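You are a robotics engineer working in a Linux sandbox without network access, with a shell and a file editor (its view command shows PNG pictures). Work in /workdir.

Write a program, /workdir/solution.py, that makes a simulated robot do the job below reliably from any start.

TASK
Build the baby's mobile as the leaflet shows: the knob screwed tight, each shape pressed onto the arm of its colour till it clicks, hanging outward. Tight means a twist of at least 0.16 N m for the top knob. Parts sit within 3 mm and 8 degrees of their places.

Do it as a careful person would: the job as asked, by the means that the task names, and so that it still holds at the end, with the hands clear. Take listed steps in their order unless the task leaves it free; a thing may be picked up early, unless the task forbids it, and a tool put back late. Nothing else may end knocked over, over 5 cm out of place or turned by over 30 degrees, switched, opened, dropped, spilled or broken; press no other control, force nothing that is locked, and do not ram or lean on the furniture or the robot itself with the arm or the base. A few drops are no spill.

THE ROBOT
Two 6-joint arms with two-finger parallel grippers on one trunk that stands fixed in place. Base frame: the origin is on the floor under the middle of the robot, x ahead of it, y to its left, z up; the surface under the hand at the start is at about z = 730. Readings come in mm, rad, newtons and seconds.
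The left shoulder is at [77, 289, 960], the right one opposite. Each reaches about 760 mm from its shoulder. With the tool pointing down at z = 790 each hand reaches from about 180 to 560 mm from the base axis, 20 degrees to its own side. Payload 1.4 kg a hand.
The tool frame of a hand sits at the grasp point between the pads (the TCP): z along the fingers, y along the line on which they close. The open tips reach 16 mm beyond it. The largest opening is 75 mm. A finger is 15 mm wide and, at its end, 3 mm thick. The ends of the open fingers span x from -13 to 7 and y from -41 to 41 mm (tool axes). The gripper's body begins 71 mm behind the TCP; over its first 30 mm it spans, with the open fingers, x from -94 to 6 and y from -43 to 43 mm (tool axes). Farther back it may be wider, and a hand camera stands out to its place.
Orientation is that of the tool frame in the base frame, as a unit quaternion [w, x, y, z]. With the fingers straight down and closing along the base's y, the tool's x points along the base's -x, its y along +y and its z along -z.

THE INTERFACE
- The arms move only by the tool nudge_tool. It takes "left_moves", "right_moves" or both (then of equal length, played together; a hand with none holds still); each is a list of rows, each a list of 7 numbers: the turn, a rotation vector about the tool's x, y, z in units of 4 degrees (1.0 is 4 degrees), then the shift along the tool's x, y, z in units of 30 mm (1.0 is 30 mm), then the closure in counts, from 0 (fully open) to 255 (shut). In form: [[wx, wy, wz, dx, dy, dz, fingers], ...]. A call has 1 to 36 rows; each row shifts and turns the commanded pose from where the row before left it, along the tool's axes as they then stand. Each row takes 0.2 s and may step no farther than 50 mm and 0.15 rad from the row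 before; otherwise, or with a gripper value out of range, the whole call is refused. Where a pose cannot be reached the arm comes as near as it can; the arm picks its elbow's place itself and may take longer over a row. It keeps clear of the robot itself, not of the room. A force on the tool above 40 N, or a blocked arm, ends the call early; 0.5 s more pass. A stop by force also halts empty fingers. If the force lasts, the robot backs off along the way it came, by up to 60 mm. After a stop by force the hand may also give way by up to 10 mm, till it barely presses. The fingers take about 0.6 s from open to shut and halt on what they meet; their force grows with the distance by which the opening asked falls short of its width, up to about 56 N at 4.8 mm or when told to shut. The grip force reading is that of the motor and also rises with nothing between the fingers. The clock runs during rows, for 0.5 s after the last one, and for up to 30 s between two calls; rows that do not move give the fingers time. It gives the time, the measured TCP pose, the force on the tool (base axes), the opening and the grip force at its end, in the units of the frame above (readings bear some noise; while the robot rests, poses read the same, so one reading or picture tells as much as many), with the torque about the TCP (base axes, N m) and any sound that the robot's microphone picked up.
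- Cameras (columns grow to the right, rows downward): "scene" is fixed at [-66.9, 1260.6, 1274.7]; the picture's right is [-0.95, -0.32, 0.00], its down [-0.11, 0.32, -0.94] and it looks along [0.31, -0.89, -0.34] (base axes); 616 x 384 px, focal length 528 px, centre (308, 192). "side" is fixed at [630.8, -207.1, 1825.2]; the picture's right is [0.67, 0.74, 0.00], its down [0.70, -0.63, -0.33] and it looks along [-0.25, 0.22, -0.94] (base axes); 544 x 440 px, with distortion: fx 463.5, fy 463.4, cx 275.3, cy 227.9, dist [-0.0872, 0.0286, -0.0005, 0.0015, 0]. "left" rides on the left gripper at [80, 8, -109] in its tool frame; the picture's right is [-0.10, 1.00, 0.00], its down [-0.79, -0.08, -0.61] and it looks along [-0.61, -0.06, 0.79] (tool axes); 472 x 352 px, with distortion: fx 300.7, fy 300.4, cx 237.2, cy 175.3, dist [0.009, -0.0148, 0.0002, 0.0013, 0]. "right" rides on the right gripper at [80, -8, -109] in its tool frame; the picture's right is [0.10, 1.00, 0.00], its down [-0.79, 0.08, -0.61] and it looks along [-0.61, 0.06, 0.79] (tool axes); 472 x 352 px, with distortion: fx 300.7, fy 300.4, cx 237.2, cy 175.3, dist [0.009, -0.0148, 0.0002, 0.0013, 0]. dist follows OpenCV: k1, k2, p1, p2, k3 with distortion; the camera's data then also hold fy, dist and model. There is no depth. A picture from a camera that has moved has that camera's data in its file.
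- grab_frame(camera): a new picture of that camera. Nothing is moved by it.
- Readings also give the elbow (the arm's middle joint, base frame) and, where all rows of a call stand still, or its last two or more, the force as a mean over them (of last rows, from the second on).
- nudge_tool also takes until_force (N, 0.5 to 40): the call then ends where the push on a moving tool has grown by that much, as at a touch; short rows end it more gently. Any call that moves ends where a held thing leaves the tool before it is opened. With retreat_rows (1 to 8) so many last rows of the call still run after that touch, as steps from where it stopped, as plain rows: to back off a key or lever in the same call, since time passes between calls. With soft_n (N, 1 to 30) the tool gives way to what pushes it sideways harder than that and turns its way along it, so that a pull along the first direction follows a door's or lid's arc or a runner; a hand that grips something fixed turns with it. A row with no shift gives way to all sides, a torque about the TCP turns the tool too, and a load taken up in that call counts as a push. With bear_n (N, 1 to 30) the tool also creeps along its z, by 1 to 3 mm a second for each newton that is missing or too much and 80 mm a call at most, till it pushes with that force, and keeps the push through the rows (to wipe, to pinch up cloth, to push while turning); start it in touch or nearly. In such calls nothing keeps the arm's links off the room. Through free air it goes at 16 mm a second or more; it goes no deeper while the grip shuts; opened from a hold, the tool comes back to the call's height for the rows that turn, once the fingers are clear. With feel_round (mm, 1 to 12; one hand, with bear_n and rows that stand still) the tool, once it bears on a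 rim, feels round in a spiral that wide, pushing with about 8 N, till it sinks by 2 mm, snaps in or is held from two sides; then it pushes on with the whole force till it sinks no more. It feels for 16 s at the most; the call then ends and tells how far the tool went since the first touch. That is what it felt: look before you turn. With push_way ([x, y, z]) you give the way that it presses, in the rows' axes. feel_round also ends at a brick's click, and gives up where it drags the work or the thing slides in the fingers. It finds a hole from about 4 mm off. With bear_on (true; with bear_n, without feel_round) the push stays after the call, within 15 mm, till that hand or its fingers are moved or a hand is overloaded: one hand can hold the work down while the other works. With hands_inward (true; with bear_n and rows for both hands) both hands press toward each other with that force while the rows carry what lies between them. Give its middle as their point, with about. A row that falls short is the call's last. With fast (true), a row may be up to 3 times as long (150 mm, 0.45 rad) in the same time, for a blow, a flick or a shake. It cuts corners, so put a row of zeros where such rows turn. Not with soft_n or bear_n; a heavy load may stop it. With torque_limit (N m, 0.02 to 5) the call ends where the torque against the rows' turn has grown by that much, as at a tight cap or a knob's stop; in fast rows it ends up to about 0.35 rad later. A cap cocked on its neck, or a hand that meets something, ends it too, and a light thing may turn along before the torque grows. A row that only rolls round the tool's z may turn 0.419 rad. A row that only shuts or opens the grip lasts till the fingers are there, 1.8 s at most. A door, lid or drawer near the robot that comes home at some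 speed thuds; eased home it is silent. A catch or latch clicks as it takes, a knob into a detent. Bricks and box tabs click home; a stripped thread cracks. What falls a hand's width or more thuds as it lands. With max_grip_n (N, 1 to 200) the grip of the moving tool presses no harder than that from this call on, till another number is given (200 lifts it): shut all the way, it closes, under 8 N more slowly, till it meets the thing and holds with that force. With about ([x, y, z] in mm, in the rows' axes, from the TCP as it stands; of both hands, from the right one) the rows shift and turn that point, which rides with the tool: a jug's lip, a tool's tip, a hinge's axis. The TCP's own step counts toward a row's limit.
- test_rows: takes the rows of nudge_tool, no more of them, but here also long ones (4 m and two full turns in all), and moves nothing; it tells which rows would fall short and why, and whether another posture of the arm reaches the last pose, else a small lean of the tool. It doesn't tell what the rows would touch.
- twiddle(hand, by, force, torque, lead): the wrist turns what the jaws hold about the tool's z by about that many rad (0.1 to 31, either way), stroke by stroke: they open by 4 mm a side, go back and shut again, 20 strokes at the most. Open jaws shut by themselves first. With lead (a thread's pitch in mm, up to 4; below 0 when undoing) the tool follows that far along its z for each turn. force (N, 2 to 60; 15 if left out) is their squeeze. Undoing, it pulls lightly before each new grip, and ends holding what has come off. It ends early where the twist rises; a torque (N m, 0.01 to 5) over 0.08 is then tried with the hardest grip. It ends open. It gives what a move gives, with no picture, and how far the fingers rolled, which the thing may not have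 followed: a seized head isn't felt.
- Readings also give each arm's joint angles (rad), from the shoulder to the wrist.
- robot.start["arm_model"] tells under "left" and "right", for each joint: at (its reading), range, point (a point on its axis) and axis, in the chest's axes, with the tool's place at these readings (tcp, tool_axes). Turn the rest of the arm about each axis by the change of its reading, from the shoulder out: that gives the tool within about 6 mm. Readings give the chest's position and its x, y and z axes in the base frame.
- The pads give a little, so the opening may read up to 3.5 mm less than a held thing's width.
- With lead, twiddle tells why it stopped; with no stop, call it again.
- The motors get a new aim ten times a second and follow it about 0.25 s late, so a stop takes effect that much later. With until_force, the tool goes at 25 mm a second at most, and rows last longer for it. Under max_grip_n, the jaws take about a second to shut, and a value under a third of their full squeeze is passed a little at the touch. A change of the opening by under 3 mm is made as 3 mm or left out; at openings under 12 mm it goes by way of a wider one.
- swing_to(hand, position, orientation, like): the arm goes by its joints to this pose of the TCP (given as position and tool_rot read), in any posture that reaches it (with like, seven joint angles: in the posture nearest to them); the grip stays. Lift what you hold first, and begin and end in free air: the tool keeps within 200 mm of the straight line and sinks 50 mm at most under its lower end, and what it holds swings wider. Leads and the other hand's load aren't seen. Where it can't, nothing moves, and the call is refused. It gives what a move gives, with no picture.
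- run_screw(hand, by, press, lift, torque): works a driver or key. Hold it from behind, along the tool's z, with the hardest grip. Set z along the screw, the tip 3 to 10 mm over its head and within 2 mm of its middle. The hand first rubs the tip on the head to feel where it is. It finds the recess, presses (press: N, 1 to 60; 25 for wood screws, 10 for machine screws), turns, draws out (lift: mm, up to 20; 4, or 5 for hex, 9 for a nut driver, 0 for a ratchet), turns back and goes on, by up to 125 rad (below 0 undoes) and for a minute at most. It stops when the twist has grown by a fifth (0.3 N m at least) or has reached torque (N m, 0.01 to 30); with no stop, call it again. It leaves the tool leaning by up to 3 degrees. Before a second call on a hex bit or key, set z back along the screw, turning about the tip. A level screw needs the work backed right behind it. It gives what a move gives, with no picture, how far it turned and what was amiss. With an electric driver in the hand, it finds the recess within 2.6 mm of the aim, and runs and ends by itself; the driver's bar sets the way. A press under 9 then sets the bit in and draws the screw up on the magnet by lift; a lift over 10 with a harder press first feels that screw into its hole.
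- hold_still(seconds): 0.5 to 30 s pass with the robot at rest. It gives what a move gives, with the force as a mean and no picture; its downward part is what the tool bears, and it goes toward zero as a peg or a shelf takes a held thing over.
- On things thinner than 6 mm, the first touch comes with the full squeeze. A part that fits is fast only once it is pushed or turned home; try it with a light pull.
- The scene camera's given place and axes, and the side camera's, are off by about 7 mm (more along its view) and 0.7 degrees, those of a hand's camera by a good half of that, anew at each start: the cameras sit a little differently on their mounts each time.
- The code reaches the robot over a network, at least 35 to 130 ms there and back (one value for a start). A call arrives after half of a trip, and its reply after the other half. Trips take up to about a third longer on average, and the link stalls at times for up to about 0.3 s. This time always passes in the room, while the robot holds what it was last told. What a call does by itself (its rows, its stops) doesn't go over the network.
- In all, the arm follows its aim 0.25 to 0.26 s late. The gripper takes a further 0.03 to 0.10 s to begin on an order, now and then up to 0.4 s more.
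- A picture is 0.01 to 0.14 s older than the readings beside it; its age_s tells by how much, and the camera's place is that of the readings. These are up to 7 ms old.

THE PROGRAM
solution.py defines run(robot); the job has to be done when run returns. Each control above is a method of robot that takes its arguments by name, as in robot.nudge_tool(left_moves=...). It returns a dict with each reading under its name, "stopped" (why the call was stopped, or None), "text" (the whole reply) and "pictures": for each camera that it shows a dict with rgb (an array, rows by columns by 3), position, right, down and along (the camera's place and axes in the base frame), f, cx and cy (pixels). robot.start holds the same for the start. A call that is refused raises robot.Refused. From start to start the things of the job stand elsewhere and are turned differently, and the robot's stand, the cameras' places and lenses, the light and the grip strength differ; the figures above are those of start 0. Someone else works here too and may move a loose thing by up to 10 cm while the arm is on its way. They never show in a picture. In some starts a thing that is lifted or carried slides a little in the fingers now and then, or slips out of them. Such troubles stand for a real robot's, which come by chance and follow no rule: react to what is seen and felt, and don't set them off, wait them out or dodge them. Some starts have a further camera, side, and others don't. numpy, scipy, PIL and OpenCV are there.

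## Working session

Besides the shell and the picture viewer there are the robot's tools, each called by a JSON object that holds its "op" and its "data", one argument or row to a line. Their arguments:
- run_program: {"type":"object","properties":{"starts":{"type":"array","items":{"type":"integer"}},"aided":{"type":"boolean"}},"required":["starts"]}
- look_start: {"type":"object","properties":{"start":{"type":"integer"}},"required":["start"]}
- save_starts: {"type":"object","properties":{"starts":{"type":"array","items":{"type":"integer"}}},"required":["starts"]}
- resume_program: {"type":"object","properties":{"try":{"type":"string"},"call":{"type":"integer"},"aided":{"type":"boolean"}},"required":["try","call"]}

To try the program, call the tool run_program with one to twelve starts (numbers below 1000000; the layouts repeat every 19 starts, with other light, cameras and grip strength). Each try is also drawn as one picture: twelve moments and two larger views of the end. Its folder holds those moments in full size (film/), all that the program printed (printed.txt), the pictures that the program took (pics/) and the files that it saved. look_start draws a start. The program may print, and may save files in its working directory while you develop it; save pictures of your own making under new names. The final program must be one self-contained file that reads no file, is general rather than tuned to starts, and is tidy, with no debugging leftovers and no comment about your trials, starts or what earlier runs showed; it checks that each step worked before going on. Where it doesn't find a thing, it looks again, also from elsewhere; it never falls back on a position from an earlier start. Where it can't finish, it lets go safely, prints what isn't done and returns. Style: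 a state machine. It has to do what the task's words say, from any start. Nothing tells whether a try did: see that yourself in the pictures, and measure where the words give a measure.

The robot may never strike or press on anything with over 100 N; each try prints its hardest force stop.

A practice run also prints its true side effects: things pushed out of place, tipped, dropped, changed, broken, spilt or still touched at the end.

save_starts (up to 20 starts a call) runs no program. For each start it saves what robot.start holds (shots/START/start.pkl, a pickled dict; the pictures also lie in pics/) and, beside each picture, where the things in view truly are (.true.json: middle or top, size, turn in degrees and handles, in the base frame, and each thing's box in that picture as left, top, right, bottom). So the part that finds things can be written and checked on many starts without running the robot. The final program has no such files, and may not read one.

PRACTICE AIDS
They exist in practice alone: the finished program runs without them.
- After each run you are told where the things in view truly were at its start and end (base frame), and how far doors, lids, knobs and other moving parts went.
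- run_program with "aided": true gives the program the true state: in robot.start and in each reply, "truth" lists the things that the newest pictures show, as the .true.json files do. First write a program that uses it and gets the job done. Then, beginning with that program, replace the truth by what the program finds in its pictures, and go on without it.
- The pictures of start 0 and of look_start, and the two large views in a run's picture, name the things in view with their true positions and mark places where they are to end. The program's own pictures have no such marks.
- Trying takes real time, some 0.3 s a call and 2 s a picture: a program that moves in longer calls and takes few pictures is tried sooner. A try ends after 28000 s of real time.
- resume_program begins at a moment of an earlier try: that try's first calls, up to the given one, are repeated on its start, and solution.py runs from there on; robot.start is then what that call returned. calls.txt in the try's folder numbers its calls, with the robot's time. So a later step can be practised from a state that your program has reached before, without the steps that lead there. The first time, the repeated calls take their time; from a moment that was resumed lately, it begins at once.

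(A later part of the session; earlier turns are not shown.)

```bash
cd /workdir && python3 - <<'E'
import pickle,numpy as np
D=pickle.load(open('/tmp/ca.pkl','rb'));D.update(pickle.load(open('/tmp/cb.pkl','rb')));pickle.dump(D,open('dev/colours.pkl','wb'))
np.set_printoptions(precision=2,suppress=True,linewidth=220)
N={0:'dark',1:'green',13:'table',2:'wood',3:'white',14:'leaf',4:'pink',5:'red',6:'orange',7:'yellow'}
print(' '*12,*[f'{v:12}' for v in N.values()])
for r,L in D.items():
    for side in ('left','right'):
        row=[]
        for c in N:
            px=[d[c] for n,s,d in L if s==side and c in d]
            row.append('%3d %3d %3d |'%tuple(255*np.median(np.concatenate(px),0)) if px else '            |')
        print(r[-2:],side[0],''.join(row))
r='031_start5'
for n,s,d in D[r]: print(n,s,[(255*np.median(d[c],0)).round() for c in (1,13,0) if c in d])
E
```

```text
             dark         green        table        wood         white        leaf         pink         red          orange       yellow      
t0 l  41  32  14 | 61  77  47 |222 165 102 |201 162 107 |215 198 168 |            |216 141 132 |166  41  16 |217 119  34 |211 165  33 |
t0 r  42  34  19 | 58  78  47 |210 166 107 |157 132  83 |215 206 183 |189 178 154 |217 146 142 |153  45  22 |236 130  24 |189 152  24 |
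t3 l  49  39  24 | 74  92  64 |237 182 128 |215 178 125 |248 232 210 |216 197 174 |252 170 170 |211  56  29 |226 120  30 |237 193  53 |
t3 r  45  36  20 | 65  86  54 |224 176 114 |168 137  89 |243 229 206 |214 197 175 |250 164 164 |            |234 140  72 |225 178  31 |
t7 l  43  36  18 | 61  79  54 |166 134  86 |182 155 108 |195 190 174 |181 173 153 |193 132 134 |164  49  24 |200 115  44 |196 163  46 |
t7 r  54  43  24 | 73  89  56 |232 182 118 |174 141  87 |238 223 194 |229 209 175 |232 153 144 |            |240 159 113 |219 175  41 |
t1 l  40  32  11 | 57  72  39 |198 160 113 |185 152  97 |206 193 164 |            |206 132 124 |156  43  16 |202 111  16 |202 161  23 |
t1 r  45  34  12 | 58  72  35 |199 150  85 |162 127  70 |225 205 165 |            |213 132 117 |177  53  22 |210 109  14 |212 162  24 |
10 l  34  27   9 | 50  68  38 |166 130  73 |168 140  92 |185 175 152 |146 135 111 |194 127 122 |154  44  15 |185 100   9 |186 150  21 |
10 r  41  32  14 | 53  69  37 |208 161 101 |155 123  72 |202 186 157 |            |172 110 102 |            |187  97  12 |200 157  28 |
t2 l  40  37  23 | 66  93  70 |210 178 122 |205 182 132 |221 224 208 |193 191 173 |226 160 164 |172  53  30 |213 125  32 |225 193  50 |
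t2 r  43  41  29 | 63  90  66 |222 191 139 |179 160 113 |220 222 209 |209 207 191 |223 169 173 |157  54  32 |228 136  46 |199 175  79 |
t4 l  36  29  12 | 53  73  46 |187 149  93 |183 153 104 |198 189 169 |169 160 139 |201 131 130 |164  42  17 |196 108  17 |199 161  30 |
t4 r  34  28  13 | 43  61  34 |173 137  89 |140 115  72 |191 184 164 |185 175 153 |209 153 151 |139  40  17 |181  97  13 |173 139  20 |
t5 l  39  31   9 | 50  68  34 |166 126  65 |178 147  93 |199 188 159 |181 167 136 |206 132 124 |            |200 110  14 |201 162  20 |
t5 r  37  27   7 | 48  59  24 |183 129  64 |150 112  58 |            |            |215 139 119 |            |200 100  10 |214 163  55 |
t6 l  42  34  11 | 52  72  40 |184 143  81 |182 151  98 |209 198 171 |            |205 133 126 |173  44  13 |215 115  10 |205 165  23 |
t6 r  39  30  12 | 52  69  35 |184 139  77 |160 127  75 |210 193 161 |            |218 149 137 |127  34   8 |189  96  14 |188 147  26 |
t8 l  36  33  14 | 51  74  51 |179 152  98 |177 158 112 |185 189 174 |157 158 142 |188 131 135 |146  43  21 |192 110  15 |199 171  31 |
t8 r  46  37  21 | 68  88  58 |199 153  93 |202 166 112 |225 209 182 |230 214 186 |246 183 179 |191  57  33 |253 168 108 |247 200  48 |
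t9 l  37  29   8 | 48  65  33 |162 125  67 |170 140  89 |192 182 155 |            |199 130 121 |154  41  13 |190 104   9 |180 145  20 |
t9 r  39  32  11 | 49  65  29 |182 139  78 |162 130  75 |203 188 156 |            |184 118 107 |137  37  11 |219 127  59 |175 137  18 |
30 l  43  36  17 | 65  84  55 |180 146 108 |204 170 115 |212 201 176 |194 181 155 |222 146 142 |169  51  24 |224 123  40 |203 165  39 |
30 r  40  32  16 | 55  75  45 |192 150  99 |137 114  68 |187 178 156 |205 194 170 |214 142 141 |            |168 108  51 |210 169  33 |
31 l  27  21   6 | 37  55  28 |142 109  59 |140 115  72 |152 145 124 |112 104  85 |156  99  95 |133  31   7 |156  82   6 |152 122  14 |
31 r  36  32  16 | 46  68  40 |171 140  87 |152 131  87 |202 201 184 |149 144 122 |156 102  99 |            |189 110  21 |156 131  25 |
32 l  32  28  12 | 44  64  37 |164 131  76 |163 141  95 |187 183 161 |156 150 128 |185 127 124 |142  40  14 |185 106  19 |182 152  23 |
32 r  35  27  11 | 46  64  32 |188 144  85 |156 126  76 |194 180 154 |174 158 133 |191 120 113 |            |196 104  17 |177 139  22 |
33 l  36  28  13 | 52  69  43 |178 135  81 |178 145  99 |190 175 157 |181 162 140 |205 130 129 |163  40  16 |213 112  21 |208 164  27 |
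33 r  30  23  10 | 43  60  34 |166 128  81 |138 111  70 |184 173 156 |175 162 145 |227 160 161 |143  39  19 |174  92  18 |186 147  25 |
34 l  41  31  14 | 60  78  47 |197 143  80 |210 166 112 |223 202 175 |197 176 150 |188 117 111 |190  46  18 |223 118  30 |224 173  31 |
34 r  37  29  13 | 45  65  37 |179 138  91 |138 114  68 |214 205 183 |203 194 171 |177 111 108 |            |200 107  17 |156 125  22 |
35 l  42  32  13 | 52  68  38 |175 132  75 |180 145  95 |206 190 167 |181 165 140 |207 131 127 |166  43  18 |213 112  19 |215 168  31 |
35 r  41  30  14 | 53  66  35 |194 144  84 |164 128  79 |219 197 170 |183 162 133 |235 160 152 |171  49  24 |179  88   6 |220 168  35 |
36 l  41  34  16 | 66  86  58 |193 162 123 |184 154 105 |210 203 183 |174 165 144 |229 155 155 |181  50  23 |216 125  30 |212 174  39 |
36 r  37  30  15 | 51  71  42 |188 153 100 |148 125  77 |188 183 162 |193 189 165 |184 124 122 |            |215 120  29 |168 138  20 |
37 l  29  26  14 | 47  71  49 |167 138  90 |172 152 110 |184 185 174 |161 159 147 |203 143 150 |147  39  17 |185 107  15 |183 156  29 |
37 r  28  22  10 | 35  55  31 |163 130  87 |108  89  51 |173 170 154 |153 147 132 |170 111 112 |104  25   9 |165  91  15 |175 146  39 |
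9 left [array([48., 65., 33.], dtype=float32), array([153., 116.,  58.], dtype=float32), array([37., 30., 10.], dtype=float32)]
10 right [array([49., 61., 26.], dtype=float32), array([195., 139.,  76.], dtype=float32), array([39., 27.,  6.], dtype=float32)]
12 left [array([50., 66., 33.], dtype=float32), array([165., 125.,  65.], dtype=float32), array([44., 37., 18.], dtype=float32)]
14 left [array([51., 69., 34.], dtype=float32), array([168., 129.,  68.], dtype=float32), array([39., 33., 13.], dtype=float32)]
16 left [array([52., 71., 36.], dtype=float32), array([171., 130.,  68.], dtype=float32), array([33., 25.,  5.], dtype=float32)]
18 left [array([51., 69., 35.], dtype=float32), array([170., 129.,  67.], dtype=float32), array([38., 28.,  7.], dtype=float32)]
20 left [array([50., 68., 34.], dtype=float32), array([46., 40., 21.], dtype=float32)]
23 right [array([49., 61., 26.], dtype=float32), array([166., 117.,  56.], dtype=float32), array([38., 27.,  8.], dtype=float32)]
25 right [array([45., 55., 20.], dtype=float32), array([164., 114.,  52.], dtype=float32), array([32., 24.,  5.], dtype=float32)]
27 right [array([47., 58., 22.], dtype=float32), array([194., 139.,  75.], dtype=float32), array([38., 27.,  7.], dtype=float32)]
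29 right [array([52., 64., 26.], dtype=float32), array([206., 147.,  79.], dtype=float32), array([40., 28.,  5.], dtype=float32)]
31 right [array([46., 59., 24.], dtype=float32), array([38., 29., 10.], dtype=float32)]
```

```bash
cd /workdir && cat > dev/c2.py <<'E'
import pickle,numpy as np,cv2,sys
D=pickle.load(open('/workdir/dev/colours.pkl','rb'))
COL={0:(90,90,90),1:(0,120,0),13:(60,110,160),2:(110,170,210),3:(255,255,255),14:(200,200,200),4:(180,160,255),5:(0,0,255),6:(0,130,255),7:(0,255,255),8:(170,200,0),9:(255,80,0),10:(200,0,150)}
def data(mode):
    X=[];Y=[];R=[]
    for r,L in D.items():
        for side in ('left','right'):
            first=[d for n,s,d in L if s==side][0]
            felt=np.median(first[1],0);t=first[13];t=t[np.argsort(t[:,2]/t[:,0])];table=np.median(t[:len(t)//2],0)
            if mode==0: g=np.ones(3)
            elif mode==1: g=np.array([52,71,42])/255/felt
            elif mode==2: g=(np.array([52,71,42])+40)/(255*felt+40)
            elif mode==3: g=np.array([52+180,71+140,42+83])/255/(felt+table)
            elif mode==4: g=(np.array([52,71,42])+20)/(255*felt+20)
            for n,s,d in L:
                if s==side:
                    for c,px in d.items():
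                        if c in COL: px=px[:60 if c in (0,1,13,14) else 150];X.append(px*g);Y.append(np.full(len(px),c));R.append(np.full(len(px),len(R)))
    return np.concatenate(X).astype(np.float32),np.concatenate(Y)
if __name__=='__main__':
    ims=[]
    for mode in (0,2,3):
        X,Y=data(mode);h=cv2.cvtColor(X[None],cv2.COLOR_RGB2HSV)[0];hue=(h[:,0]+25)%360-25
        for yv in (1,2):
            im=np.zeros((420,520,3),np.uint8);o=np.random.permutation(len(X))
            u=((hue+25)*5).astype(int);v=(400-h[:,yv]*(400 if yv==1 else 350)).astype(int).clip(0,419);k=o[u[o]<520]
            for a in range(-20,80,10): cv2.line(im,((a+25)*5,0),((a+25)*5,400),(40,40,40));cv2.putText(im,str(a),((a+25)*5-8,415),0,.4,(255,255,255))
            for a in range(0,400,40): cv2.line(im,(0,a),(520,a),(40,40,40))
            k=k[Y[k]!=0] if yv==1 else k
            im[v[k],u[k]]=np.array([COL.get(c,(0,0,0)) for c in range(15)])[Y[k]];ims.append(im)
    cv2.imwrite('/workdir/v/a.png',np.vstack([np.hstack(ims[0::2]),np.hstack(ims[1::2])]))
E
python3 dev/c2.py && echo ok
```

```text
Traceback (most recent call last):
  File "/workdir/dev/c2.py", line 23, in <module>
    X,Y=data(mode);h=cv2.cvtColor(X[None],cv2.COLOR_RGB2HSV)[0];hue=(h[:,0]+25)%360-25
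        ~~~~^^^^^^
  File "/workdir/dev/c2.py", line 9, in data
    felt=np.median(first[1],0);t=first[13];t=t[np.argsort(t[:,2]/t[:,0])];table=np.median(t[:len(t)//2],0)
                                 ~~~~~^^^^
KeyError: 13
```

```bash
cd /workdir && sed -i 's/t=first\[13\];/t=[d[13] for n,s,d in L if s==side and 13 in d][0];/' dev/c2.py && python3 dev/c2.py && echo ok
```

```text
ok
```

View /workdir/v/a.png

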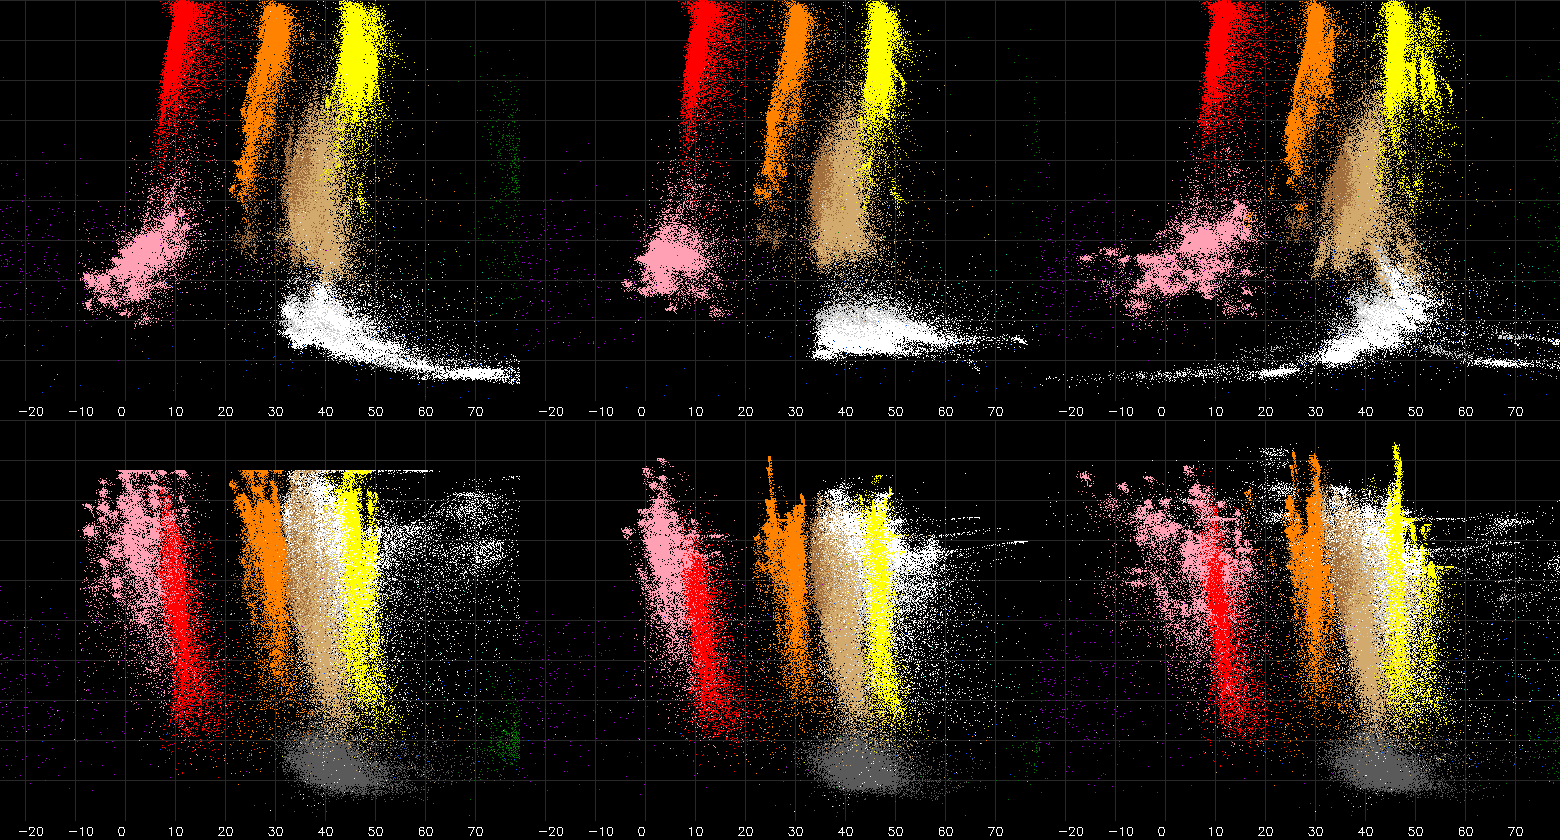

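```bash
cd /workdir && cat > dev/c3.py <<'E'
import sys;sys.path.insert(0,'/workdir/dev')
from c2 import *
X,Y=data(2);Y[Y==13]=2;Y[Y==14]=3
h=cv2.cvtColor(X[None],cv2.COLOR_RGB2HSV)[0];H=(h[:,0]+15)%360-15;S=h[:,1];V=h[:,2]
C=["dark", "green", "wood", "white", "pink", "red", "orange", "yellow", "teal", "blue", "purple"]
P=[["green",62,148,.12,1,.04],["wood",26,52,.28,1,.27],["white",20,90,0,.28,.4],["white",-15,345,0,.12,.45],["pink",-15,19,.15,1,.2],["red",-15,20,.6,1,.12],
["orange",19,29,.4,1,.3],["orange",20,34,.7,1,.2],["yellow",43.5,62,.68,1,.25],["yellow",45,60,.45,1,.6],["teal",150,186,.28,1,.08],["blue",186,235,.28,1,.08],["purple",250,345,.18,1,.08]]
W=1/np.bincount(Y)[Y];W[Y==2]*=6;W[Y==1]*=2;W[Y==0]*=2
def lab(P):
    L=np.zeros(len(Y),int)
    for n,a,b,c,d,e in P: L[(H>=a)&(H<b)&(S>=c)&(S<=d)&(V>e)]=C.index(n)
    return L
def conf(P):
    L=lab(P)
    for i,n in enumerate(C):
        f=np.bincount(L[Y==i],minlength=11)/max(1,(Y==i).sum());print(f'{n:7}',' '.join(f'{C[k]} {f[k]:.3f}' for k in np.argsort(-f)[:4] if f[k]>.002))
conf(P);best=W@(lab(P)==Y)
for it in range(3):
    for e in P:
        for k,st in zip(range(1,6),(1,1,.02,.02,.02)):
            if k==4 and e[4]==1: continue
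            for sg in (1,-1):
                while True:
                    e[k]+=sg*st;s=W@(lab(P)==Y)
                    if s>best+1.5e-3: best=s
                    else: e[k]-=sg*st;break
print([[e[0]]+[round(x,2) for x in e[1:]] for e in P]);conf(P)
for c in (1,8,9,10): print(C[c],np.percentile(H[Y==c],[1,5,50,95,99]).round(),np.percentile(S[Y==c],[1,5,50]).round(2),np.percentile(V[Y==c],[1,5,50]).round(2))
E
python3 dev/c3.py
```

```text
dark    dark 0.991 green 0.003 wood 0.003
green   green 0.995
wood    wood 0.961 dark 0.017 orange 0.013 yellow 0.004
white   white 0.944 dark 0.027 wood 0.018 green 0.006
pink    pink 0.990 red 0.006
red     red 0.973 orange 0.018 pink 0.009
orange  orange 0.981 wood 0.017
yellow  yellow 0.963 wood 0.035 dark 0.003
teal    teal 0.969 green 0.023 dark 0.007
blue    blue 0.947 dark 0.035 white 0.008 teal 0.006
purple  purple 0.979 dark 0.012 pink 0.007
[['green', 63, 148, 0.12, 1, 0.04], ['wood', 21, 55, 0.28, 1, 0.25], ['white', 20, 89, 0.0, 0.28, 0.3], ['white', -15, 345, 0.0, 0.12, 0.45], ['pink', -15, 19, 0.15, 1, 0.2], ['red', -15, 20, 0.6, 1, 0.12], ['orange', 20, 29, 0.48, 1, 0.3], ['orange', 20, 35, 0.7, 1, 0.22], ['yellow', 43.5, 62, 0.7, 1, 0.27], ['yellow', 43, 60, 0.45, 1, 0.6], ['teal', 149, 186, 0.26, 1, 0.08], ['blue', 186, 235, 0.14, 1, 0.08], ['purple', 250, 345, 0.14, 1, 0.08]]
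dark    dark 0.989 wood 0.008 green 0.002
green   green 0.994 white 0.002
wood    wood 0.976 dark 0.011 orange 0.006 yellow 0.002
white   white 0.961 wood 0.020 dark 0.011 green 0.003
pink    pink 0.990 red 0.006 wood 0.003
red     red 0.978 orange 0.012 pink 0.009
orange  orange 0.983 wood 0.015
yellow  yellow 0.980 wood 0.017 dark 0.003
teal    teal 0.973 green 0.023 dark 0.003
blue    blue 0.970 dark 0.011 white 0.010 teal 0.006
purple  purple 0.987 pink 0.007 dark 0.003
green [ 80.  87.  98. 108. 113.] [0.25 0.3  0.41] [0.17 0.2  0.27]
teal [128. 156. 166. 171. 172.] [0.26 0.32 0.57] [0.25 0.29 0.51]
blue [109. 194. 205. 210. 213.] [0.09 0.29 0.57] [0.16 0.22 0.45]
purple [ 36. 281. 287. 312. 333.] [0.18 0.23 0.4 ] [0.13 0.2  0.45]
```

```bash
cd /workdir && python3 - <<'E'
import re
s=open('src/e_vis.py').read()
a=s.index('PALETTE = [');b=s.index('LAST_ROW =')
s=s[:a]+'''PALETTE = [("green", (63, 148), (0.12, 1), 0.04), ("wood", (21, 55), (0.28, 1), 0.25), ("white", (20, 89), (0, 0.28), 0.3),
           ("white", (-15, 345), (0, 0.12), 0.45), ("pink", (-15, 19), (0.15, 1), 0.2), ("red", (-15, 20), (0.6, 1), 0.12),
           ("orange", (20, 29), (0.46, 1), 0.3), ("orange", (20, 34.5), (0.7, 1), 0.22), ("yellow", (43.5, 62), (0.7, 1), 0.27),
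           ("yellow", (43.5, 60), (0.45, 1), 0.6), ("teal", (149, 186), (0.26, 1), 0.08), ("blue", (186, 235), (0.16, 1), 0.08),
           ("purple", (250, 345), (0.15, 1), 0.08)]
FELT = np.array([52, 71, 42])  # its colour once a camera is balanced
'''+s[b:]
s=s.replace('''    def __init__(self, shot):
        self.focal''','''    def __init__(self, shot, balance):
        self.focal''')
s=s.replace('''borderMode=cv2.BORDER_REPLICATE).clip(0, 1)
        self.light''','''borderMode=cv2.BORDER_REPLICATE).clip(0, 1) * balance
        self.light''')
s=s.replace('''(side, "camera"), Picture(shot)''','''(side, "camera"), Picture(shot, world.balance[side])''')
s=s.replace('''    def calibrate_mount(self):''','''    def calibrate_colours(self):
        """Balances the camera's colours on the board's felt."""
        blobs = self.blobs(self.picture.labels == COLOURS.index("green"), 1500)
        if blobs:
            felt = np.median(self.picture.light[blobs[0][:, 1], blobs[0][:, 0]], 0) / self.world.balance[self.side]
            self.world.balance[self.side] = ((FELT + 40) / (felt + 40)).astype(np.float32)

    def calibrate_mount(self):''')
open('src/e_vis.py','w').write(s)
s=open('src/d_est.py').read()
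s=s.replace('''        self.clutter, self.best_view = [], {}
''','''        self.clutter, self.best_view, self.balance = [], {}, dict.fromkeys(SIDES, np.ones(3, np.float32))
''')
open('src/d_est.py','w').write(s)
s=open('src/i_job.py').read()
s=s.replace('''            hand.sight().calibrate_mount()
            hand.open()''','''            sight = hand.sight()
            sight.calibrate_mount()
            sight.calibrate_colours()
            hand.open()''')
open('src/i_job.py','w').write(s)
s=open('dev/dbg.py').read()
s=s.replace('(255*s.picture.rgb[:LAST_ROW+20,:,::-1]**.8)','(255*s.picture.rgb[:LAST_ROW+20,:,::-1].clip(0,1)**.8)')
s=s.replace("    DEV.truth=e[5]\n","    DEV.truth=e[5]\n    if not hasattr(w,'balance'): w.balance=dict.fromkeys(SIDES,np.ones(3,np.float32))\n")
open('dev/dbg.py','w').write(s)
E
cat > dev/replay.py <<'E'
# replay.py RUN... : the survey on stored pictures; saves dev/worlds/RUN.pkl
import os
os.makedirs('dev/worlds',exist_ok=True)
for r in sys.argv[1:]:
    P=list(pics_of(r).values());w=World();T={}
    for e in P: T.update(e[5])
    for e in P[:2]:
        s=sight_of(e,w);s.calibrate_mount();s.calibrate_colours()
    S=[sight_of(e,w) for e in P[2:4]]
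    for s in S: s.calibrate_mount()
    assert find_board(w,S)
    def take(s):
        s.study();s.note_clutter()
        if 'leaflet' not in w: s.find_leaflet()
    for s in S: take(s)
    for e in P[4:]: take(sight_of(e,w))
    for side in SIDES: w.read(side,PARKED,75.)
    DEV.truth=T;E=errors(w)
    bad=[x for x in E.split('; ') if max(abs(int(v)) for v in x.split('[')[1][:-1].split())>4]
    print(r,'missing',[n for n in MODELS if n not in w],'off',bad,'clutter',len(w.clutter),flush=True)
    open(f'dev/worlds/{int(r.split("start")[1])%19}.pkl','wb').write(dumps((w,T)))
E
cat > dev/two.sh <<'E'
#!/bin/bash
# two.sh script args... : splits the args over two processes
f=$1; shift; n=$(( ($# + 1) / 2 )); cd /workdir
dev/r.sh $f "${@:1:$n}" > /tmp/two_a.log 2>&1 & dev/r.sh $f "${@:$((n+1))}" > /tmp/two_b.log 2>&1; wait; cat /tmp/two_a.log /tmp/two_b.log
E
chmod +x dev/two.sh; time dev/two.sh dev/replay.py $(cat dev/surveys.txt)
```

```text
008_start0 missing [] off ['leaflet [-25  -1   0]'] clutter 2
008_start3 missing ['moon'] off ['leaflet [-18  -1  -4]'] clutter 1
008_start7 missing ['sun'] off ['leaflet [-20  -2  -2]'] clutter 2
031_start1 missing [] off ['leaflet [-25  -4   0]'] clutter 2
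031_start10 missing [] off ['leaflet [-29 126   1]'] clutter 2
031_start2 missing [] off ['leaflet [-21   1  -2]'] clutter 2
031_start4 missing [] off ['leaflet [-21  -5  -1]'] clutter 2
031_start5 missing [] off ['leaflet [-32  94  -3]'] clutter 2
031_start6 missing ['heart'] off ['leaflet [-26  81   0]'] clutter 4
031_start8 missing ['sun'] off ['leaflet [-22  -7  -1]'] clutter 6
031_start9 missing ['sun'] off ['leaflet [-23   1   0]'] clutter 3
032_start30 missing [] off ['leaflet [-22   0  -1]'] clutter 2
032_start31 missing [] off ['leaflet [-28  -2   2]'] clutter 3
032_start32 missing [] off ['leaflet [-22   1  -1]'] clutter 2
032_start33 missing ['heart'] off ['leaflet [-25 106  -6]'] clutter 2
032_start34 missing ['pink/teal arm'] off ['leaflet [-30 -16   1]'] clutter 2
032_start35 missing ['moon', 'heart'] off ['leaflet [-22  -1  -2]', 'yellow/blue arm [ 3 -1 -7]'] clutter 3
032_start36 missing [] off ['leaflet [-56 121  -1]'] clutter 2
032_start37 missing [] off ['leaflet [-21   1  -2]'] clutter 2
real	1m17.590s
user	2m27.949s
sys	0m0.549s
```

```bash
cd /workdir && cat > dev/p1.py <<'E'
# stroke length at the knob by radial distance and tilt of the tool
A=np.arange(0,360,5)
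for R in (320,340,360,380,400,420,450,480):
    row=[]
    for pitch in (0,10,20,30,45,60,-10,-20,-30,-45):
        T=np.array([frame((60+R*.75,300-R*.66,968.5))@spin(UP,a)@spin(LEFT,180+pitch)@shift(z=-8) for a in A])
        ok=leeway(arm_joints('left',T))>0.12;o=np.concatenate([ok,ok]);best=c=0
        for v in o: c=c+1 if v else 0;best=max(best,c)
        row.append(f'{pitch}:{min(best,72)*5:3d}')
    print(R,'  '.join(row))
for L in range(19):
    w,T=loads(open(f'dev/worlds/{L}.pkl','rb').read());out=[]
    spots=np.array([(x,y,BOARD_Z) for x in range(300,520,5) for y in range(-150,200,5)],float)
    left,right=(norm((spots-s)[:,:2],axis=1) for s in SHOULDERS.values())
    edge=(BOARD_HALF-np.abs(carried(inverse(w.pose('board')),spots)[:,:2])).min(1)
    for gone in (['foot'],['foot','mast'],PARTS):
        ob=Obstacles(w,'left',dict.fromkeys(gone),other_arm=False);room=cKDTree(ob.points[:,:2]).query(spots[:,:2])[0]
        cost=2*np.maximum(0,left-345)+np.maximum(0,right-420);cost[(room<FOOT_RADIUS+12)|(edge<45)]=np.inf;k=cost.argmin()
        out.append(f'({spots[k,0]:.0f},{spots[k,1]:4.0f}) L{left[k]:.0f} R{right[k]:.0f}' if np.isfinite(cost[k]) else 'none')
    print(L,'foot',w.pose('foot')[:2,3].round(),' | '.join(out))
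E
dev/r.sh dev/p1.py
```

```text
320 0:235  10: 55  20: 50  30: 45  45: 40  60: 35  -10:225  -20:195  -30:180  -45:165
340 0:235  10: 50  20: 40  30: 40  45: 35  60: 30  -10:225  -20:190  -30:180  -45:165
360 0: 70  10: 45  20: 40  30: 40  45: 35  60: 30  -10:205  -20:185  -30:175  -45:165
380 0: 40  10: 35  20: 35  30: 35  45: 30  60: 30  -10:185  -20:175  -30:170  -45:165
400 0: 15  10: 25  20: 30  30: 30  45: 30  60: 25  -10:160  -20:165  -30:165  -45:160
420 0:  0  10: 20  20: 25  30: 30  45: 25  60: 25  -10:120  -20:155  -30:160  -45:160
450 0:  0  10: 10  20: 20  30: 25  45: 25  60: 20  -10:  0  -20:130  -30:145  -45:150
480 0:  0  10:  0  20: 10  30: 15  45: 20  60: 20  -10:  0  -20:100  -30:130  -45:145
0 foot [537. -23.] (420, 150) L390 R576 | (305,  55) L346 R431 | (305,  55) L346 R431
1 foot [441.   4.] (410,  95) L406 R528 | (300,  50) L347 R424 | (300,  50) L347 R424
2 foot [ 433. -213.] (415,  15) L455 R475 | (305,  20) L372 R403 | (305,  55) L346 R431
3 foot [533.  99.] (420, 150) L390 R576 | (310,  60) L347 R438 | (310,  60) L347 R438
4 foot [464. -20.] (415,  80) L418 R520 | (305,  55) L346 R431 | (305,  55) L346 R431
5 foot [398.  -1.] (370, 105) L366 R510 | (300,  50) L347 R424 | (300,  50) L347 R424
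6 foot [ 383. -248.] (365, -65) L476 R385 | (300, -40) L416 R354 | (300,  50) L347 R424
7 foot [546.  30.] (415, 105) L405 R539 | (305,  55) L346 R431 | (305,  55) L346 R431
8 foot [ 516. -197.] (395,-130) L545 R376 | (300, -45) L420 R350 | (300,  50) L347 R424
9 foot [ 401. -185.] (370, -50) L468 R398 | (300,  25) L365 R404 | (300,  50) L347 R424
10 foot [475. -93.] (410,  35) L439 R484 | (300,  50) L347 R424 | (300,  50) L347 R424
11 foot [507. -74.] (410, 150) L381 R570 | (300,  50) L347 R424 | (300,  50) L347 R424
12 foot [ 386. -222.] (375, -30) L456 R415 | (300, -10) L392 R376 | (300,  50) L347 R424
13 foot [470.  -4.] (355, 110) L351 R505 | (300,  50) L347 R424 | (300,  50) L347 R424
14 foot [412. -81.] (385, 105) L379 R519 | (300,  50) L347 R424 | (300,  50) L347 R424
15 foot [479.  15.] (415, 115) L400 R546 | (300,  50) L347 R424 | (300,  50) L347 R424
16 foot [ 408. -166.] (350, -10) L424 R410 | (300,  10) L376 R392 | (300,  50) L347 R424
17 foot [479. -79.] (415,  65) L426 R509 | (305,  55) L346 R431 | (305,  55) L346 R431
18 foot [506.  33.] (455,  70) L457 R541 | (345, 105) L345 R495 | (345, 105) L345 R495
```

```bash
cd /workdir && cat > dev/plib.py <<'E'
def world_of(L): return loads(open(f'dev/worlds/{L}.pkl','rb').read())[0]
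def built(w,site,yaw,shapes=SHAPES):
    w=copy.deepcopy(w);c=spread(1,1,1,1)
    w.add('foot',None,frame((*site,BOARD_Z))@spin(UP,yaw),c);w.add('mast','foot',shift(z=12),c);w.add('disc','mast',shift(z=160),c)
    for k,a in enumerate(ARMS): w.add(a,'mast',shift(z=168+10*k)@spin(UP,ARMS[a][2]),c)
    w.add('knob','mast',shift(z=198),c)
    for n in shapes:
        arm=next(a for a in ARMS if SHAPES[n] in ARMS[a]);w.add(n,arm,spin(UP,180*ARMS[arm].index(SHAPES[n]))@shift(PIN_RADIUS,0,9.5),c)
    return w
def pitch_of(G):
    z=G.tools[:,:3,2];return np.degrees(np.arctan2(-z[:,0],-z[:,2]))   # 0 from the top, +90 from outside, -90 from inside
def feasible(p,side,pose,rise,back=BACK_OFF):
    c=p.costs(side,pose,rise,back);return np.array([np.isfinite(c[k]) and p.clear(side,pose,rise,k,back) for k in range(len(c))])
E
cat > dev/p2.py <<'E'
exec(open('dev/plib.py').read())
G=grasps_of('sun');print(len(G.tools))
import collections
pad=np.array([carried(inverse(t),p) for t,p in zip(G.tools,G.pinches)]).round(1)
pit=pitch_of(G).round(-1);cam=np.sign(np.cross(G.tools[:,:3,0],G.tools[:,:3,2])[:,1])
az=np.degrees(np.arcsin(G.tools[:,0,1])).round()
for c in (1,-1): print(c,sorted(collections.Counter(pit[(cam==c)&(az==0)].astype(int).tolist()).items()))
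print(collections.Counter(az.tolist()))
# which (pitch, camera side) can be placed at each pin azimuth
w0=world_of(1)
for site in ((330,30),(400,0)):
  print(site)
  for yaw in range(0,360,30):
    w=built(w0,site,yaw-300);p=Planner(w,'sun');pose=w.pose('sun');row=''
    for side in SIDES:
        ok=feasible(p,side,pose,20)
        for c in (1,-1):
            row+=' '+''.join('#' if (ok&(cam==c)&(pit==a)).any() else '.' for a in range(-130,131,10))
        row+=' |'
    print('%3d'%yaw,row)
E
time dev/r.sh dev/p2.py
```

```text
963
1 [(-140, 4), (-130, 6), (-120, 6), (-110, 6), (-100, 6), (-90, 6), (-80, 6), (-70, 6), (-60, 6), (-50, 6), (-40, 6), (-30, 6), (-20, 6), (-10, 6), (0, 6), (10, 6), (20, 6), (30, 6), (40, 6), (50, 6), (60, 6), (70, 6), (80, 6), (90, 6), (100, 6), (110, 6), (120, 6), (130, 6), (140, 6)]
-1 [(-180, 2), (-170, 6), (-160, 6), (-150, 6), (-140, 6), (-130, 6), (-120, 6), (-110, 6), (-100, 6), (-90, 6), (-80, 6), (-70, 6), (-60, 6), (-50, 6), (-40, 6), (-30, 6), (-20, 6), (-10, 6), (0, 6), (10, 6), (20, 6), (30, 6), (40, 6), (50, 6), (60, 6), (70, 6), (80, 6), (90, 6), (100, 2)]
Counter({0.0: 338, 20.0: 225, -20.0: 222, 40.0: 91, -40.0: 87})
(330, 30)
  0  ...........#............... .......#####............... | ........................... .......####................ |
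 30  ...........##.............. .......#####............... | ........................... .......####................ |
 60  ...........##.######....... .......######.#............ | ........................... .......####................ |
 90  ...........##########...... .............#########..... | ........................... .......####................ |
120  .............########...... ........................... | ...........#............... .......#####............... |
150  .............########...... ........................... | ...........##..#........... .......#####............... |
180  ...........##########...... .............#########..... | ...........##########...... .............#########..... |
210  ...........##.#####........ .......#####..##........... | .............#########..... ........................... |
240  ...........##.............. .......#####............... | .............########...... ........................... |
270  ...........#............... .......#####............... | ............##########..... .............##.####....... |
300  ........................... .......#####............... | ...........##.######....... .......#####..##........... |
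330  ........................... .......#####............... | ...........#............... .......#####............... |
(400, 0)
  0  ........................... .......####................ | ........................... .......####................ |
 30  ........................... .......####................ | ........................... .......###................. |
 60  ...........#...#.##........ .......####................ | ........................... .......###................. |
 90  ..............########..... ..............########..... | ........................... .......####................ |
120  ..............########..... ........................... | ...........#............... .......####................ |
150  ..............#######...... ........................... | ...........#...#####....... ........##....#............ |
180  ..............########..... ..............#######...... | ..............########..... ..............#######...... |
210  ...........#...#####....... .......##......#........... | ..............#######...... ........................... |
240  ........................... .......####................ | ..............########..... ........................... |
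270  ........................... .......####................ | ...........##.########..... .............#########..... |
300  ........................... .......###................. | ...........#...#####....... .......####....#........... |
330  ........................... .......###................. | ...........#............... .......####................ |
real	1m2.069s
user	1m1.475s
sys	0m0.398s
```

```bash
cd /workdir && cp -r src /tmp/src_old
python3 - <<'E'
s=open('src/f_plan.py').read()
a=s.index('Transfer = namedtuple')
s=s[:a]+'''def tilt_cost(name, tools, seated):
    """How little these poses of the tool suit a part that lies about, or one that is on its seat."""
    lean = np.arccos(np.clip(-tools[:, 2, 2], -1, 1))
    if name == "knob" and seated:
        # A lean toward the camera's side brings the wrist near the thread's axis, which allows long strokes.
        return np.where((tools[:, 2, 0] < 0.01) & (lean < 0.8), 2 * np.abs(lean - 0.35), np.inf)
    return lean ** 2 * (0.15 if seated and kind(name) in ("mast", "shape") else 0.7)


# ---------------------------------------------------------------------------------------------------------------------
# Where the parts go

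SIXTHS = [spin(UP, 60 * k) for k in range(6)]
STACK_TOP = MAST_SHOULDER + DISC_HEIGHT + 3 * ARM_HEIGHT
THREAD_START = STUD_TOP - 4.5
LIFT = 35.0
# A part's pose on its parent, and how far above that it first meets the guide and is clear of all.
Seat = namedtuple("Seat", "parent pose entry rise")
Place = namedtuple("Place", "pose rise seat", defaults=(LIFT, None))


def yaw_of(pose):
    return np.arctan2(pose[1, 0], pose[0, 0]) / DEGREE


def wrapped(degrees, period=360):
    return (degrees + period / 2) % period - period / 2


def best_yaw(site):
    """The yaw of the lowest arm with which the pink pin faces the right shoulder; the right hand then reaches all six."""
    x, y, _ = SHOULDERS["right"] - site
    return np.arctan2(y, x) / DEGREE - 55


def seats_of(world, name):
    if name == "mast":
        return [Seat("foot", shift(z=BOSS_TOP - SOCKET_DEPTH) @ turn, SOCKET_DEPTH, SOCKET_DEPTH + 15) for turn in SIXTHS]
    if name == "knob":
        return [Seat("mast", shift(z=THREAD_START) @ spin(UP, yaw), 4.5, 16) for yaw in range(0, 360, 45)]
    if name in SHAPES:
        arm = next(arm for arm in ARMS if SHAPES[name] in ARMS[arm])
        return [Seat(arm, spin(UP, 180 * ARMS[arm].index(SHAPES[name])) @ shift(PIN_RADIUS, 0, BAR_TOP), PIN_TOP - BAR_TOP, 22)]
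    height, turns = MAST_SHOULDER, SIXTHS
    if name in ARMS:
        level, mast = list(ARMS).index(name), world.pose("mast")
        height += DISC_HEIGHT + level * ARM_HEIGHT
        # The mobile is built a little short of its best yaw, as tightening the knob turns it on.
        lowest = yaw_of(world.value[list(ARMS)[0]]) if level else best_yaw(mast[:3, 3]) + FINAL_TURN - yaw_of(mast)
        turns = [SIXTHS[(round(lowest / 60) + level) % 6]]
    return [Seat("mast", shift(z=height) @ turn, SPIGOT_TOP - height, STUD_TOP - height + 12) for turn in turns]


FINAL_TURN = 20
CELL = 5.0
FLOOR_PLAN = np.stack(np.meshgrid(np.arange(100, 900, CELL), np.arange(-800, 800, CELL), [BOARD_Z], indexing="ij"), -1)[:, :, 0]


def off_edge(world, points):
    """How far inside the board's edge points lie."""
    return (BOARD_HALF - np.abs(carried(inverse(world.pose("board")), points)[..., :2])).min(-1)


def off_things(world, names, points):
    """How far points are from these things, as seen from above."""
    shells = [carried(world.pose(name), MODELS[name].shell) for name in names if name in world]
    shells = np.concatenate([shell[shell[:, 2] > BOARD_Z + 1] if name == "board" else shell
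                             for name, shell in zip(names, shells)] + [np.zeros((1, 3))])
    return cKDTree(shells[:, :2]).query(points[..., :2], distance_upper_bound=300)[0]


def crowding(world, name, sites):
    """By how much a loose part is too near each site: for the foot to stand there, or for a hand to take the part."""
    reach = {"mast": 0, "disc": 110}.get(name, 175)
    pinch = carried(world.pose(name), np.array(PINCHES[kind(name)][0][0], float))
    return np.maximum(FOOT_RADIUS + 14 - off_things(world, [name], sites), reach - norm((sites - pinch)[..., :2], axis=-1))


def choose_site(world):
    """A place for the foot that both hands reach well, and from which few parts have to be cleared."""
    sites = FLOOR_PLAN[(FLOOR_PLAN[..., 0] >= 305) & (off_edge(world, FLOOR_PLAN) > FOOT_RADIUS - 10)]
    left, right = (norm((sites - shoulder)[:, :2], axis=1) for shoulder in SHOULDERS.values())
    cost = 1.5 * np.maximum(0, left - 355) + np.maximum(0, right - 420)
    cost += 3 * np.maximum(0, 175 - off_things(world, ["board"], sites))
    for name in PARTS[1:]:
        if name in world:
            too_near = crowding(world, name, sites)
            cost += 100 * (too_near > -4) + 0.3 * np.clip(too_near + 25, 0, 25)
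    return sites[cost.argmin()]


def resting_places(world, name, site, count=260):
    """Some poses in which a part can be put down on the board, each with a cost that grows as it gets hemmed in."""
    others = [other for other in world.things() if world.root(other) != name]
    room = np.minimum(off_things(world, others, FLOOR_PLAN), 30 + 3 * (off_edge(world, FLOOR_PLAN) - 12))
    room = np.minimum(room, norm((FLOOR_PLAN - site)[..., :2], axis=-1) - (FOOT_RADIUS if name == "mast" else 140))
    spots = FLOOR_PLAN[::3, ::3][(room[::3, ::3] > 20) & (FLOOR_PLAN[::3, ::3, 0] > 230)]
    model, found = MODELS[name], []
    for rest in model.rests():
        centre = carried(rest, model.mass_centre)
        change = 0.6 * (rest[2, :3] @ world.pose(name)[2, :3] < 0.9 and name != "mast")
        for yaw in range(0, 360, 20) if centre[2] < 25 else ():
            pose = spin(UP, yaw) @ shift(-centre[0], -centre[1]) @ rest
            cells = ((spots[:, None] + carried(pose, model.cloud[:60]) - FLOOR_PLAN[0, 0])[..., :2] / CELL).round().astype(int)
            least = room[cells[..., 0].clip(0, len(room) - 1), cells[..., 1].clip(0, room.shape[1] - 1)].min(1)
            for k in np.flatnonzero(least > 13):
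                cost = change + 14 / min(least[k], 60) + norm(spots[k, :2] - (350, 0)) / 900
                found.append((cost + RANDOM.uniform(0, 1.5), cost, spots[k], pose))
    return [(cost, Place(frame(spot) @ pose)) for _, cost, spot, pose in sorted(found, key=lambda entry: entry[0])[:count]]


# ---------------------------------------------------------------------------------------------------------------------
# Choosing a hand and a grasp

Transfer = namedtuple("Transfer", "side grasp width pinch goal cost")
BACK_OFF = 45.0  # how far along its fingers a hand comes in to a grasp, and leaves it
GRASP_GAPS = np.array([0.8, 2.5, 10, -FAR])
DETOUR_COST = 1.5


class Planner:
    """Plans how a part gets from where it is to one of some places. If it is held, its grasp is the only one."""

    def __init__(self, world, name, held_by=None, shunned=()):
        self.world, self.name, self.start = world, name, Place(world.pose(name))
        self.grasps, self.sides = grasps_of(name), list(SIDES)
        if held_by:
            self.grasps = Grasps(inverse(world.value[name])[None], np.array([held_by.width]), held_by.pinch[None], np.zeros(1))
            self.start, self.sides = None, [held_by.side]
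        gone = dict.fromkeys([name] + world.children(name))
        self.obstacles = {side: Obstacles(world, side, gone, other_arm=False) for side in self.sides}
        self.extras = {side: self.grasps.costs + sum(self.likeness(earlier) for earlier in shunned if earlier.side == side)
                       for side in self.sides}
        self.known = {}

    def likeness(self, transfer):
        return np.exp(-(norm(self.grasps.tools[:, :3, :3] - transfer.grasp[:3, :3], axis=(1, 2)) / 0.6) ** 2)

    def costs(self, side, place):
        """For each grasp, how awkward it is at a place, by the arm's reach and the ground, till clear tells more."""
        if place is None:
            return np.zeros(1)
        key = side, place.pose.tobytes()
        if key not in self.known:
            tools = place.pose @ self.grasps.tools
            cost = np.max([posture_cost(self.world.rough_joints(side, each))
                           for each in (tools, shift(z=place.rise + 5) @ tools, tools @ shift(z=-BACK_OFF))], 0)
            lowest = (tools[:, 2, :3] @ gripper_corners(0).T).min(1) + tools[:, 2, 3]
            lowest -= np.abs(tools[:, 2, 1]) * (self.grasps.widths / 2 + FINGER_PLAY)
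            above = lowest - self.world.ground(carried(place.pose, MODELS[self.name].middle))
            cost += np.select([above > 1.6, above > 0.8, above > -12], [0, 0.2, 2], np.inf)
            self.known[key] = cost + tilt_cost(self.name, tools, place.seat is not None), set()
        return self.known[key][0]

    def clear(self, side, place, k):
        """Whether the hand is clear of everything at this grasp, on its way in and on its way up."""
        if place is None:
            return True
        costs, checked = self.costs(side, place), self.known[side, place.pose.tobytes()][1]
        if k not in checked and np.isfinite(costs[k]):
            tool, opening = place.pose @ self.grasps.tools[k], self.grasps.widths[k] + 2 * FINGER_PLAY
            poses = [tool] + [way for part in (1, 0.3, 0.65)
                              for way in (tool @ shift(z=-part * BACK_OFF), shift(z=part * place.rise) @ tool)]
            if any(self.obstacles[side].spare(self.world.joints_for(side, each), opening, GRASP_GAPS) < 0 for each in poses):
                costs[k] = np.inf
            checked.add(k)
        return np.isfinite(costs[k])

    def estimate(self, start, goals):
        """The best transfer as far as is known: its cost, hand, goal and grasp."""
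        options = [(self.extras[side] + self.costs(side, start) + self.costs(side, goal), side, goal)
                   for side in self.sides for goal in goals]
        costs, side, goal = min(options, key=lambda option: option[0].min())
        return costs.min(), side, goal, costs.argmin()

    def transfer(self, start, goals, dearest=np.inf):
        while True:
            cost, side, goal, k = self.estimate(start, goals)
            if cost >= dearest:
                return None
            if self.clear(side, start, k) and self.clear(side, goal, k):
                return Transfer(side, self.grasps.tools[k], self.grasps.widths[k], self.grasps.pinches[k], goal, cost)

    def detour(self, rests, goals, dearest=np.inf):
        """The transfer to the resting place from which the part goes on best, or, with no goals, to the best one."""
        def bound(cost, place):
            return cost + self.estimate(self.start, [place])[0] + (self.estimate(place, goals)[0] if goals else 0)

        queue = sorted(((bound(*rest), k) for k, rest in enumerate(rests)), reverse=True)
        best = None
        for _ in range(150):
            if not queue or queue[-1][0] >= dearest - 0.2:
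                break
            k = queue.pop()[1]
            cost, place = rests[k]
            first = bound(cost, place) < dearest and self.transfer(self.start, [place], dearest - cost)
            second = first and goals and self.transfer(place, goals, dearest - cost - first.cost)
            if second or (first and not goals):
                best, dearest = first, cost + first.cost + (second.cost if second else 0)
        return best

    def plan(self, goals, site):
        """The next transfer on the way to one of the goals, or None. With no goals, the part is just put aside."""
        direct = self.transfer(self.start, goals) if goals else None
        if self.name == "foot" or (direct and (self.start is None or direct.cost < 4)):
            return direct
        rests = resting_places(self.world, self.name, site)
        if self.start is None or not goals:
            return self.detour(rests, [])
        return self.detour(rests, goals, direct.cost - DETOUR_COST if direct else np.inf) or direct
'''
open('src/f_plan.py','w').write(s)
s=open('src/c_mesh.py').read()
s=s.replace("DISC_RADIUS, DISC_HEIGHT, ARM_HEIGHT, PIN_RADIUS, PIN_TOP = 26.0, 8.0, 10.0, 105.0, 19.2","DISC_HEIGHT, ARM_HEIGHT, BAR_TOP, PIN_RADIUS, PIN_TOP = 8.0, 10.0, 9.5, 105.0, 19.2")
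open('src/c_mesh.py','w').write(s)
s=open('src/i_job.py').read()
s=s.replace('''SIXTHS = [spin(UP, 60 * k) for k in range(6)]
STACK_TOP = MAST_SHOULDER + DISC_HEIGHT + 3 * ARM_HEIGHT
''','')
open('src/i_job.py','w').write(s)
E
cat > dev/p3.py <<'E'
exec(open('dev/plib.py').read())
c=spread(1,1,1,1)
def move(w,n,site,goals_of,out):
    for hop in range(3):
        t=time.time();goals=goals_of();p=Planner(w,n).plan(goals,site)
        if p is None: out.append(f'{n[:6]}:FAIL');return False
        s=w.pose(n);lean=lambda T:np.degrees(np.arccos(-(T@p.grasp)[2,2]))
        final=p.goal.seat is not None or n=='foot' or not goals
        out.append(f"{n[:4]}{'' if p.goal.seat else '>(%.0f,%.0f)'%tuple(p.goal.pose[:2,3])}:{p.side[0]}{p.cost:.1f}/{lean(s):.0f}/{lean(p.goal.pose):.0f}"+('' if time.time()-t<6 else f'[{time.time()-t:.0f}s]'))
        if p.goal.seat: w.add(n,p.goal.seat.parent,p.goal.seat.pose if n!='knob' else shift(z=STACK_TOP),c)
        else: w.add(n,None,p.goal.pose,c)
        if final: return True
for L in map(int,sys.argv[1:]):
    w=world_of(L);site=choose_site(w);out=[]
    for n in PARTS[1:]:
        if n in w and crowding(w,n,site)>0: move(w,n,site,lambda:[],out)
    yaw=best_yaw(site)+FINAL_TURN
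    move(w,'foot',site,lambda:[Place(frame(site)@spin(UP,yaw+60*k)) for k in range(6)],out)
    for n in PARTS[1:]:
        if n not in w:
            out.append(n[:4]+':?')
            if n in ARMS: s=seats_of(w,n)[0];w.add(n,s.parent,s.pose,c)
            continue
        if not move(w,n,site,lambda:[Place(w.pose(s.parent)@s.pose,s.rise,s) for s in seats_of(w,n)],out):
            s=seats_of(w,n)[0];w.add(n,s.parent,s.pose,c)
        if n=='knob': w.value['foot']=w.value['foot']@spin(UP,-FINAL_TURN)
    print(L,site[:2],' '.join(out),flush=True)
E
time dev/two.sh dev/p3.py 0 1 2 3 4 5 6 7
```

```text
0 [315.  50.] mast>(316,218):l0.6/1/0[7s] foot>(315,50):l1.2/40/40 mast:l1.4/20/70 disc:l1.0/10/10 yell:l1.2/10/10 pink:l1.0/1/0 oran:l0.7/10/10 knob:l0.4/20/20 cloud:FAIL fish:FAIL moon>(556,-15):r0.8/24/20 moon:r1.7/36/60 star>(529,-0):r1.1/16/18 star:l0.8/32/40 heart:FAIL sun>(497,-64):r0.6/4/3 sun:r0.9/23/50
1 [305.  45.] mast>(455,-156):r0.6/10/10 foot>(305,45):r1.2/40/40 mast:l1.2/30/60 disc:l1.1/20/20 yell:l1.4/0/0 pink:l1.1/1/0 oran:l0.7/10/10 knob:l0.9/30/30 cloud:FAIL fish:FAIL moon:FAIL star:r1.1/6/60 hear>(472,-117):r1.1/25/17 hear:r1.2/3/70 sun>(455,-90):r0.4/1/7 sun:r1.8/23/50
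2 [310.  15.] mast>(470,-64):r0.6/10/10 foot>(310,15):r1.1/40/40 mast:l1.1/30/60 disc:l1.1/20/20 yell:l1.4/10/10 pink:r1.3/31/30 oran:l0.9/20/20 knob:l0.8/30/30 cloud:FAIL fish:FAIL moon:FAIL star:FAIL hear>(536,-86):r2.7/48/53 hear:r1.0/23/50 sun>(452,-210):r0.9/27/27 sun:r2.2/33/40
3 [320.  70.] mast>(325,283):l0.6/0/0 foot>(320,70):l1.2/40/40 mast:l1.1/20/70 disc:l1.1/20/20 yell:l1.4/20/20 pink:l1.0/1/0 oran:l0.8/20/20 knob:l0.4/20/20 cloud:FAIL fish:FAIL moon:? star>(466,-75):r1.1/28/28 star:l0.8/32/40 hear>(316,-240):r0.4/7/7 hear:r0.6/13/60 sun:FAIL
4 [310.  45.] mast>(455,-141):r0.6/10/10[7s] foot>(310,45):r1.1/40/40 mast:l1.1/30/60 disc:r1.3/30/30 yell>(520,100):l1.3/10/10 yell:l1.3/10/10 pink:l1.0/1/0 oran:l0.7/10/10 knob:l0.5/20/20 cloud:FAIL fish:FAIL moon>(531,-20):r1.0/34/40 moon:r0.8/40/50 star>(508,-141):r0.7/28/28 star:r0.8/2/70 hear:r1.2/22/60 sun:FAIL
5 [305.  45.] mast>(440,-156):r0.6/1/0 foot>(305,45):r1.1/40/40 mast:l1.2/30/60 disc:l0.9/10/10 yell:l1.3/10/10 pink:l1.5/20/20 oran:l0.8/10/10 knob:FAIL cloud:FAIL fish:FAIL moon:FAIL star:r0.7/6/60 hear>(259,-240):r0.6/25/3 hear:r0.8/13/60 sun:FAIL
6 [305. -45.] mast>(440,-109):r0.6/1/0 foot>(305,-45):r1.1/40/40 mast:l1.2/30/60 disc:l1.2/30/30 yell:r1.1/10/10 pink:r0.8/20/20 oran:l1.0/20/20 knob:l0.4/20/20 clou:r1.1/5/10 fish>(477,102):r2.0/65/19 fish:l1.8/19/60 moon:FAIL star:r0.7/26/40 hear:? sun>(512,-195):r0.8/19/17 sun:r1.6/33/40
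7 [310.  45.] mast>(439,-7):r0.6/10/10 foot>(310,45):l1.4/40/40 mast:l1.2/20/70 disc:l0.9/10/10 yell:l1.3/0/0 pink:l1.1/0/0 oran:l0.7/10/10 knob:l0.4/20/20 clou>(526,52):r4.5/26/67 clou:r1.4/40/50 fish:FAIL moon:FAIL star:FAIL hear:r1.4/17/70 sun:?
real	1m26.544s
user	2m49.259s
sys	0m0.529s
```

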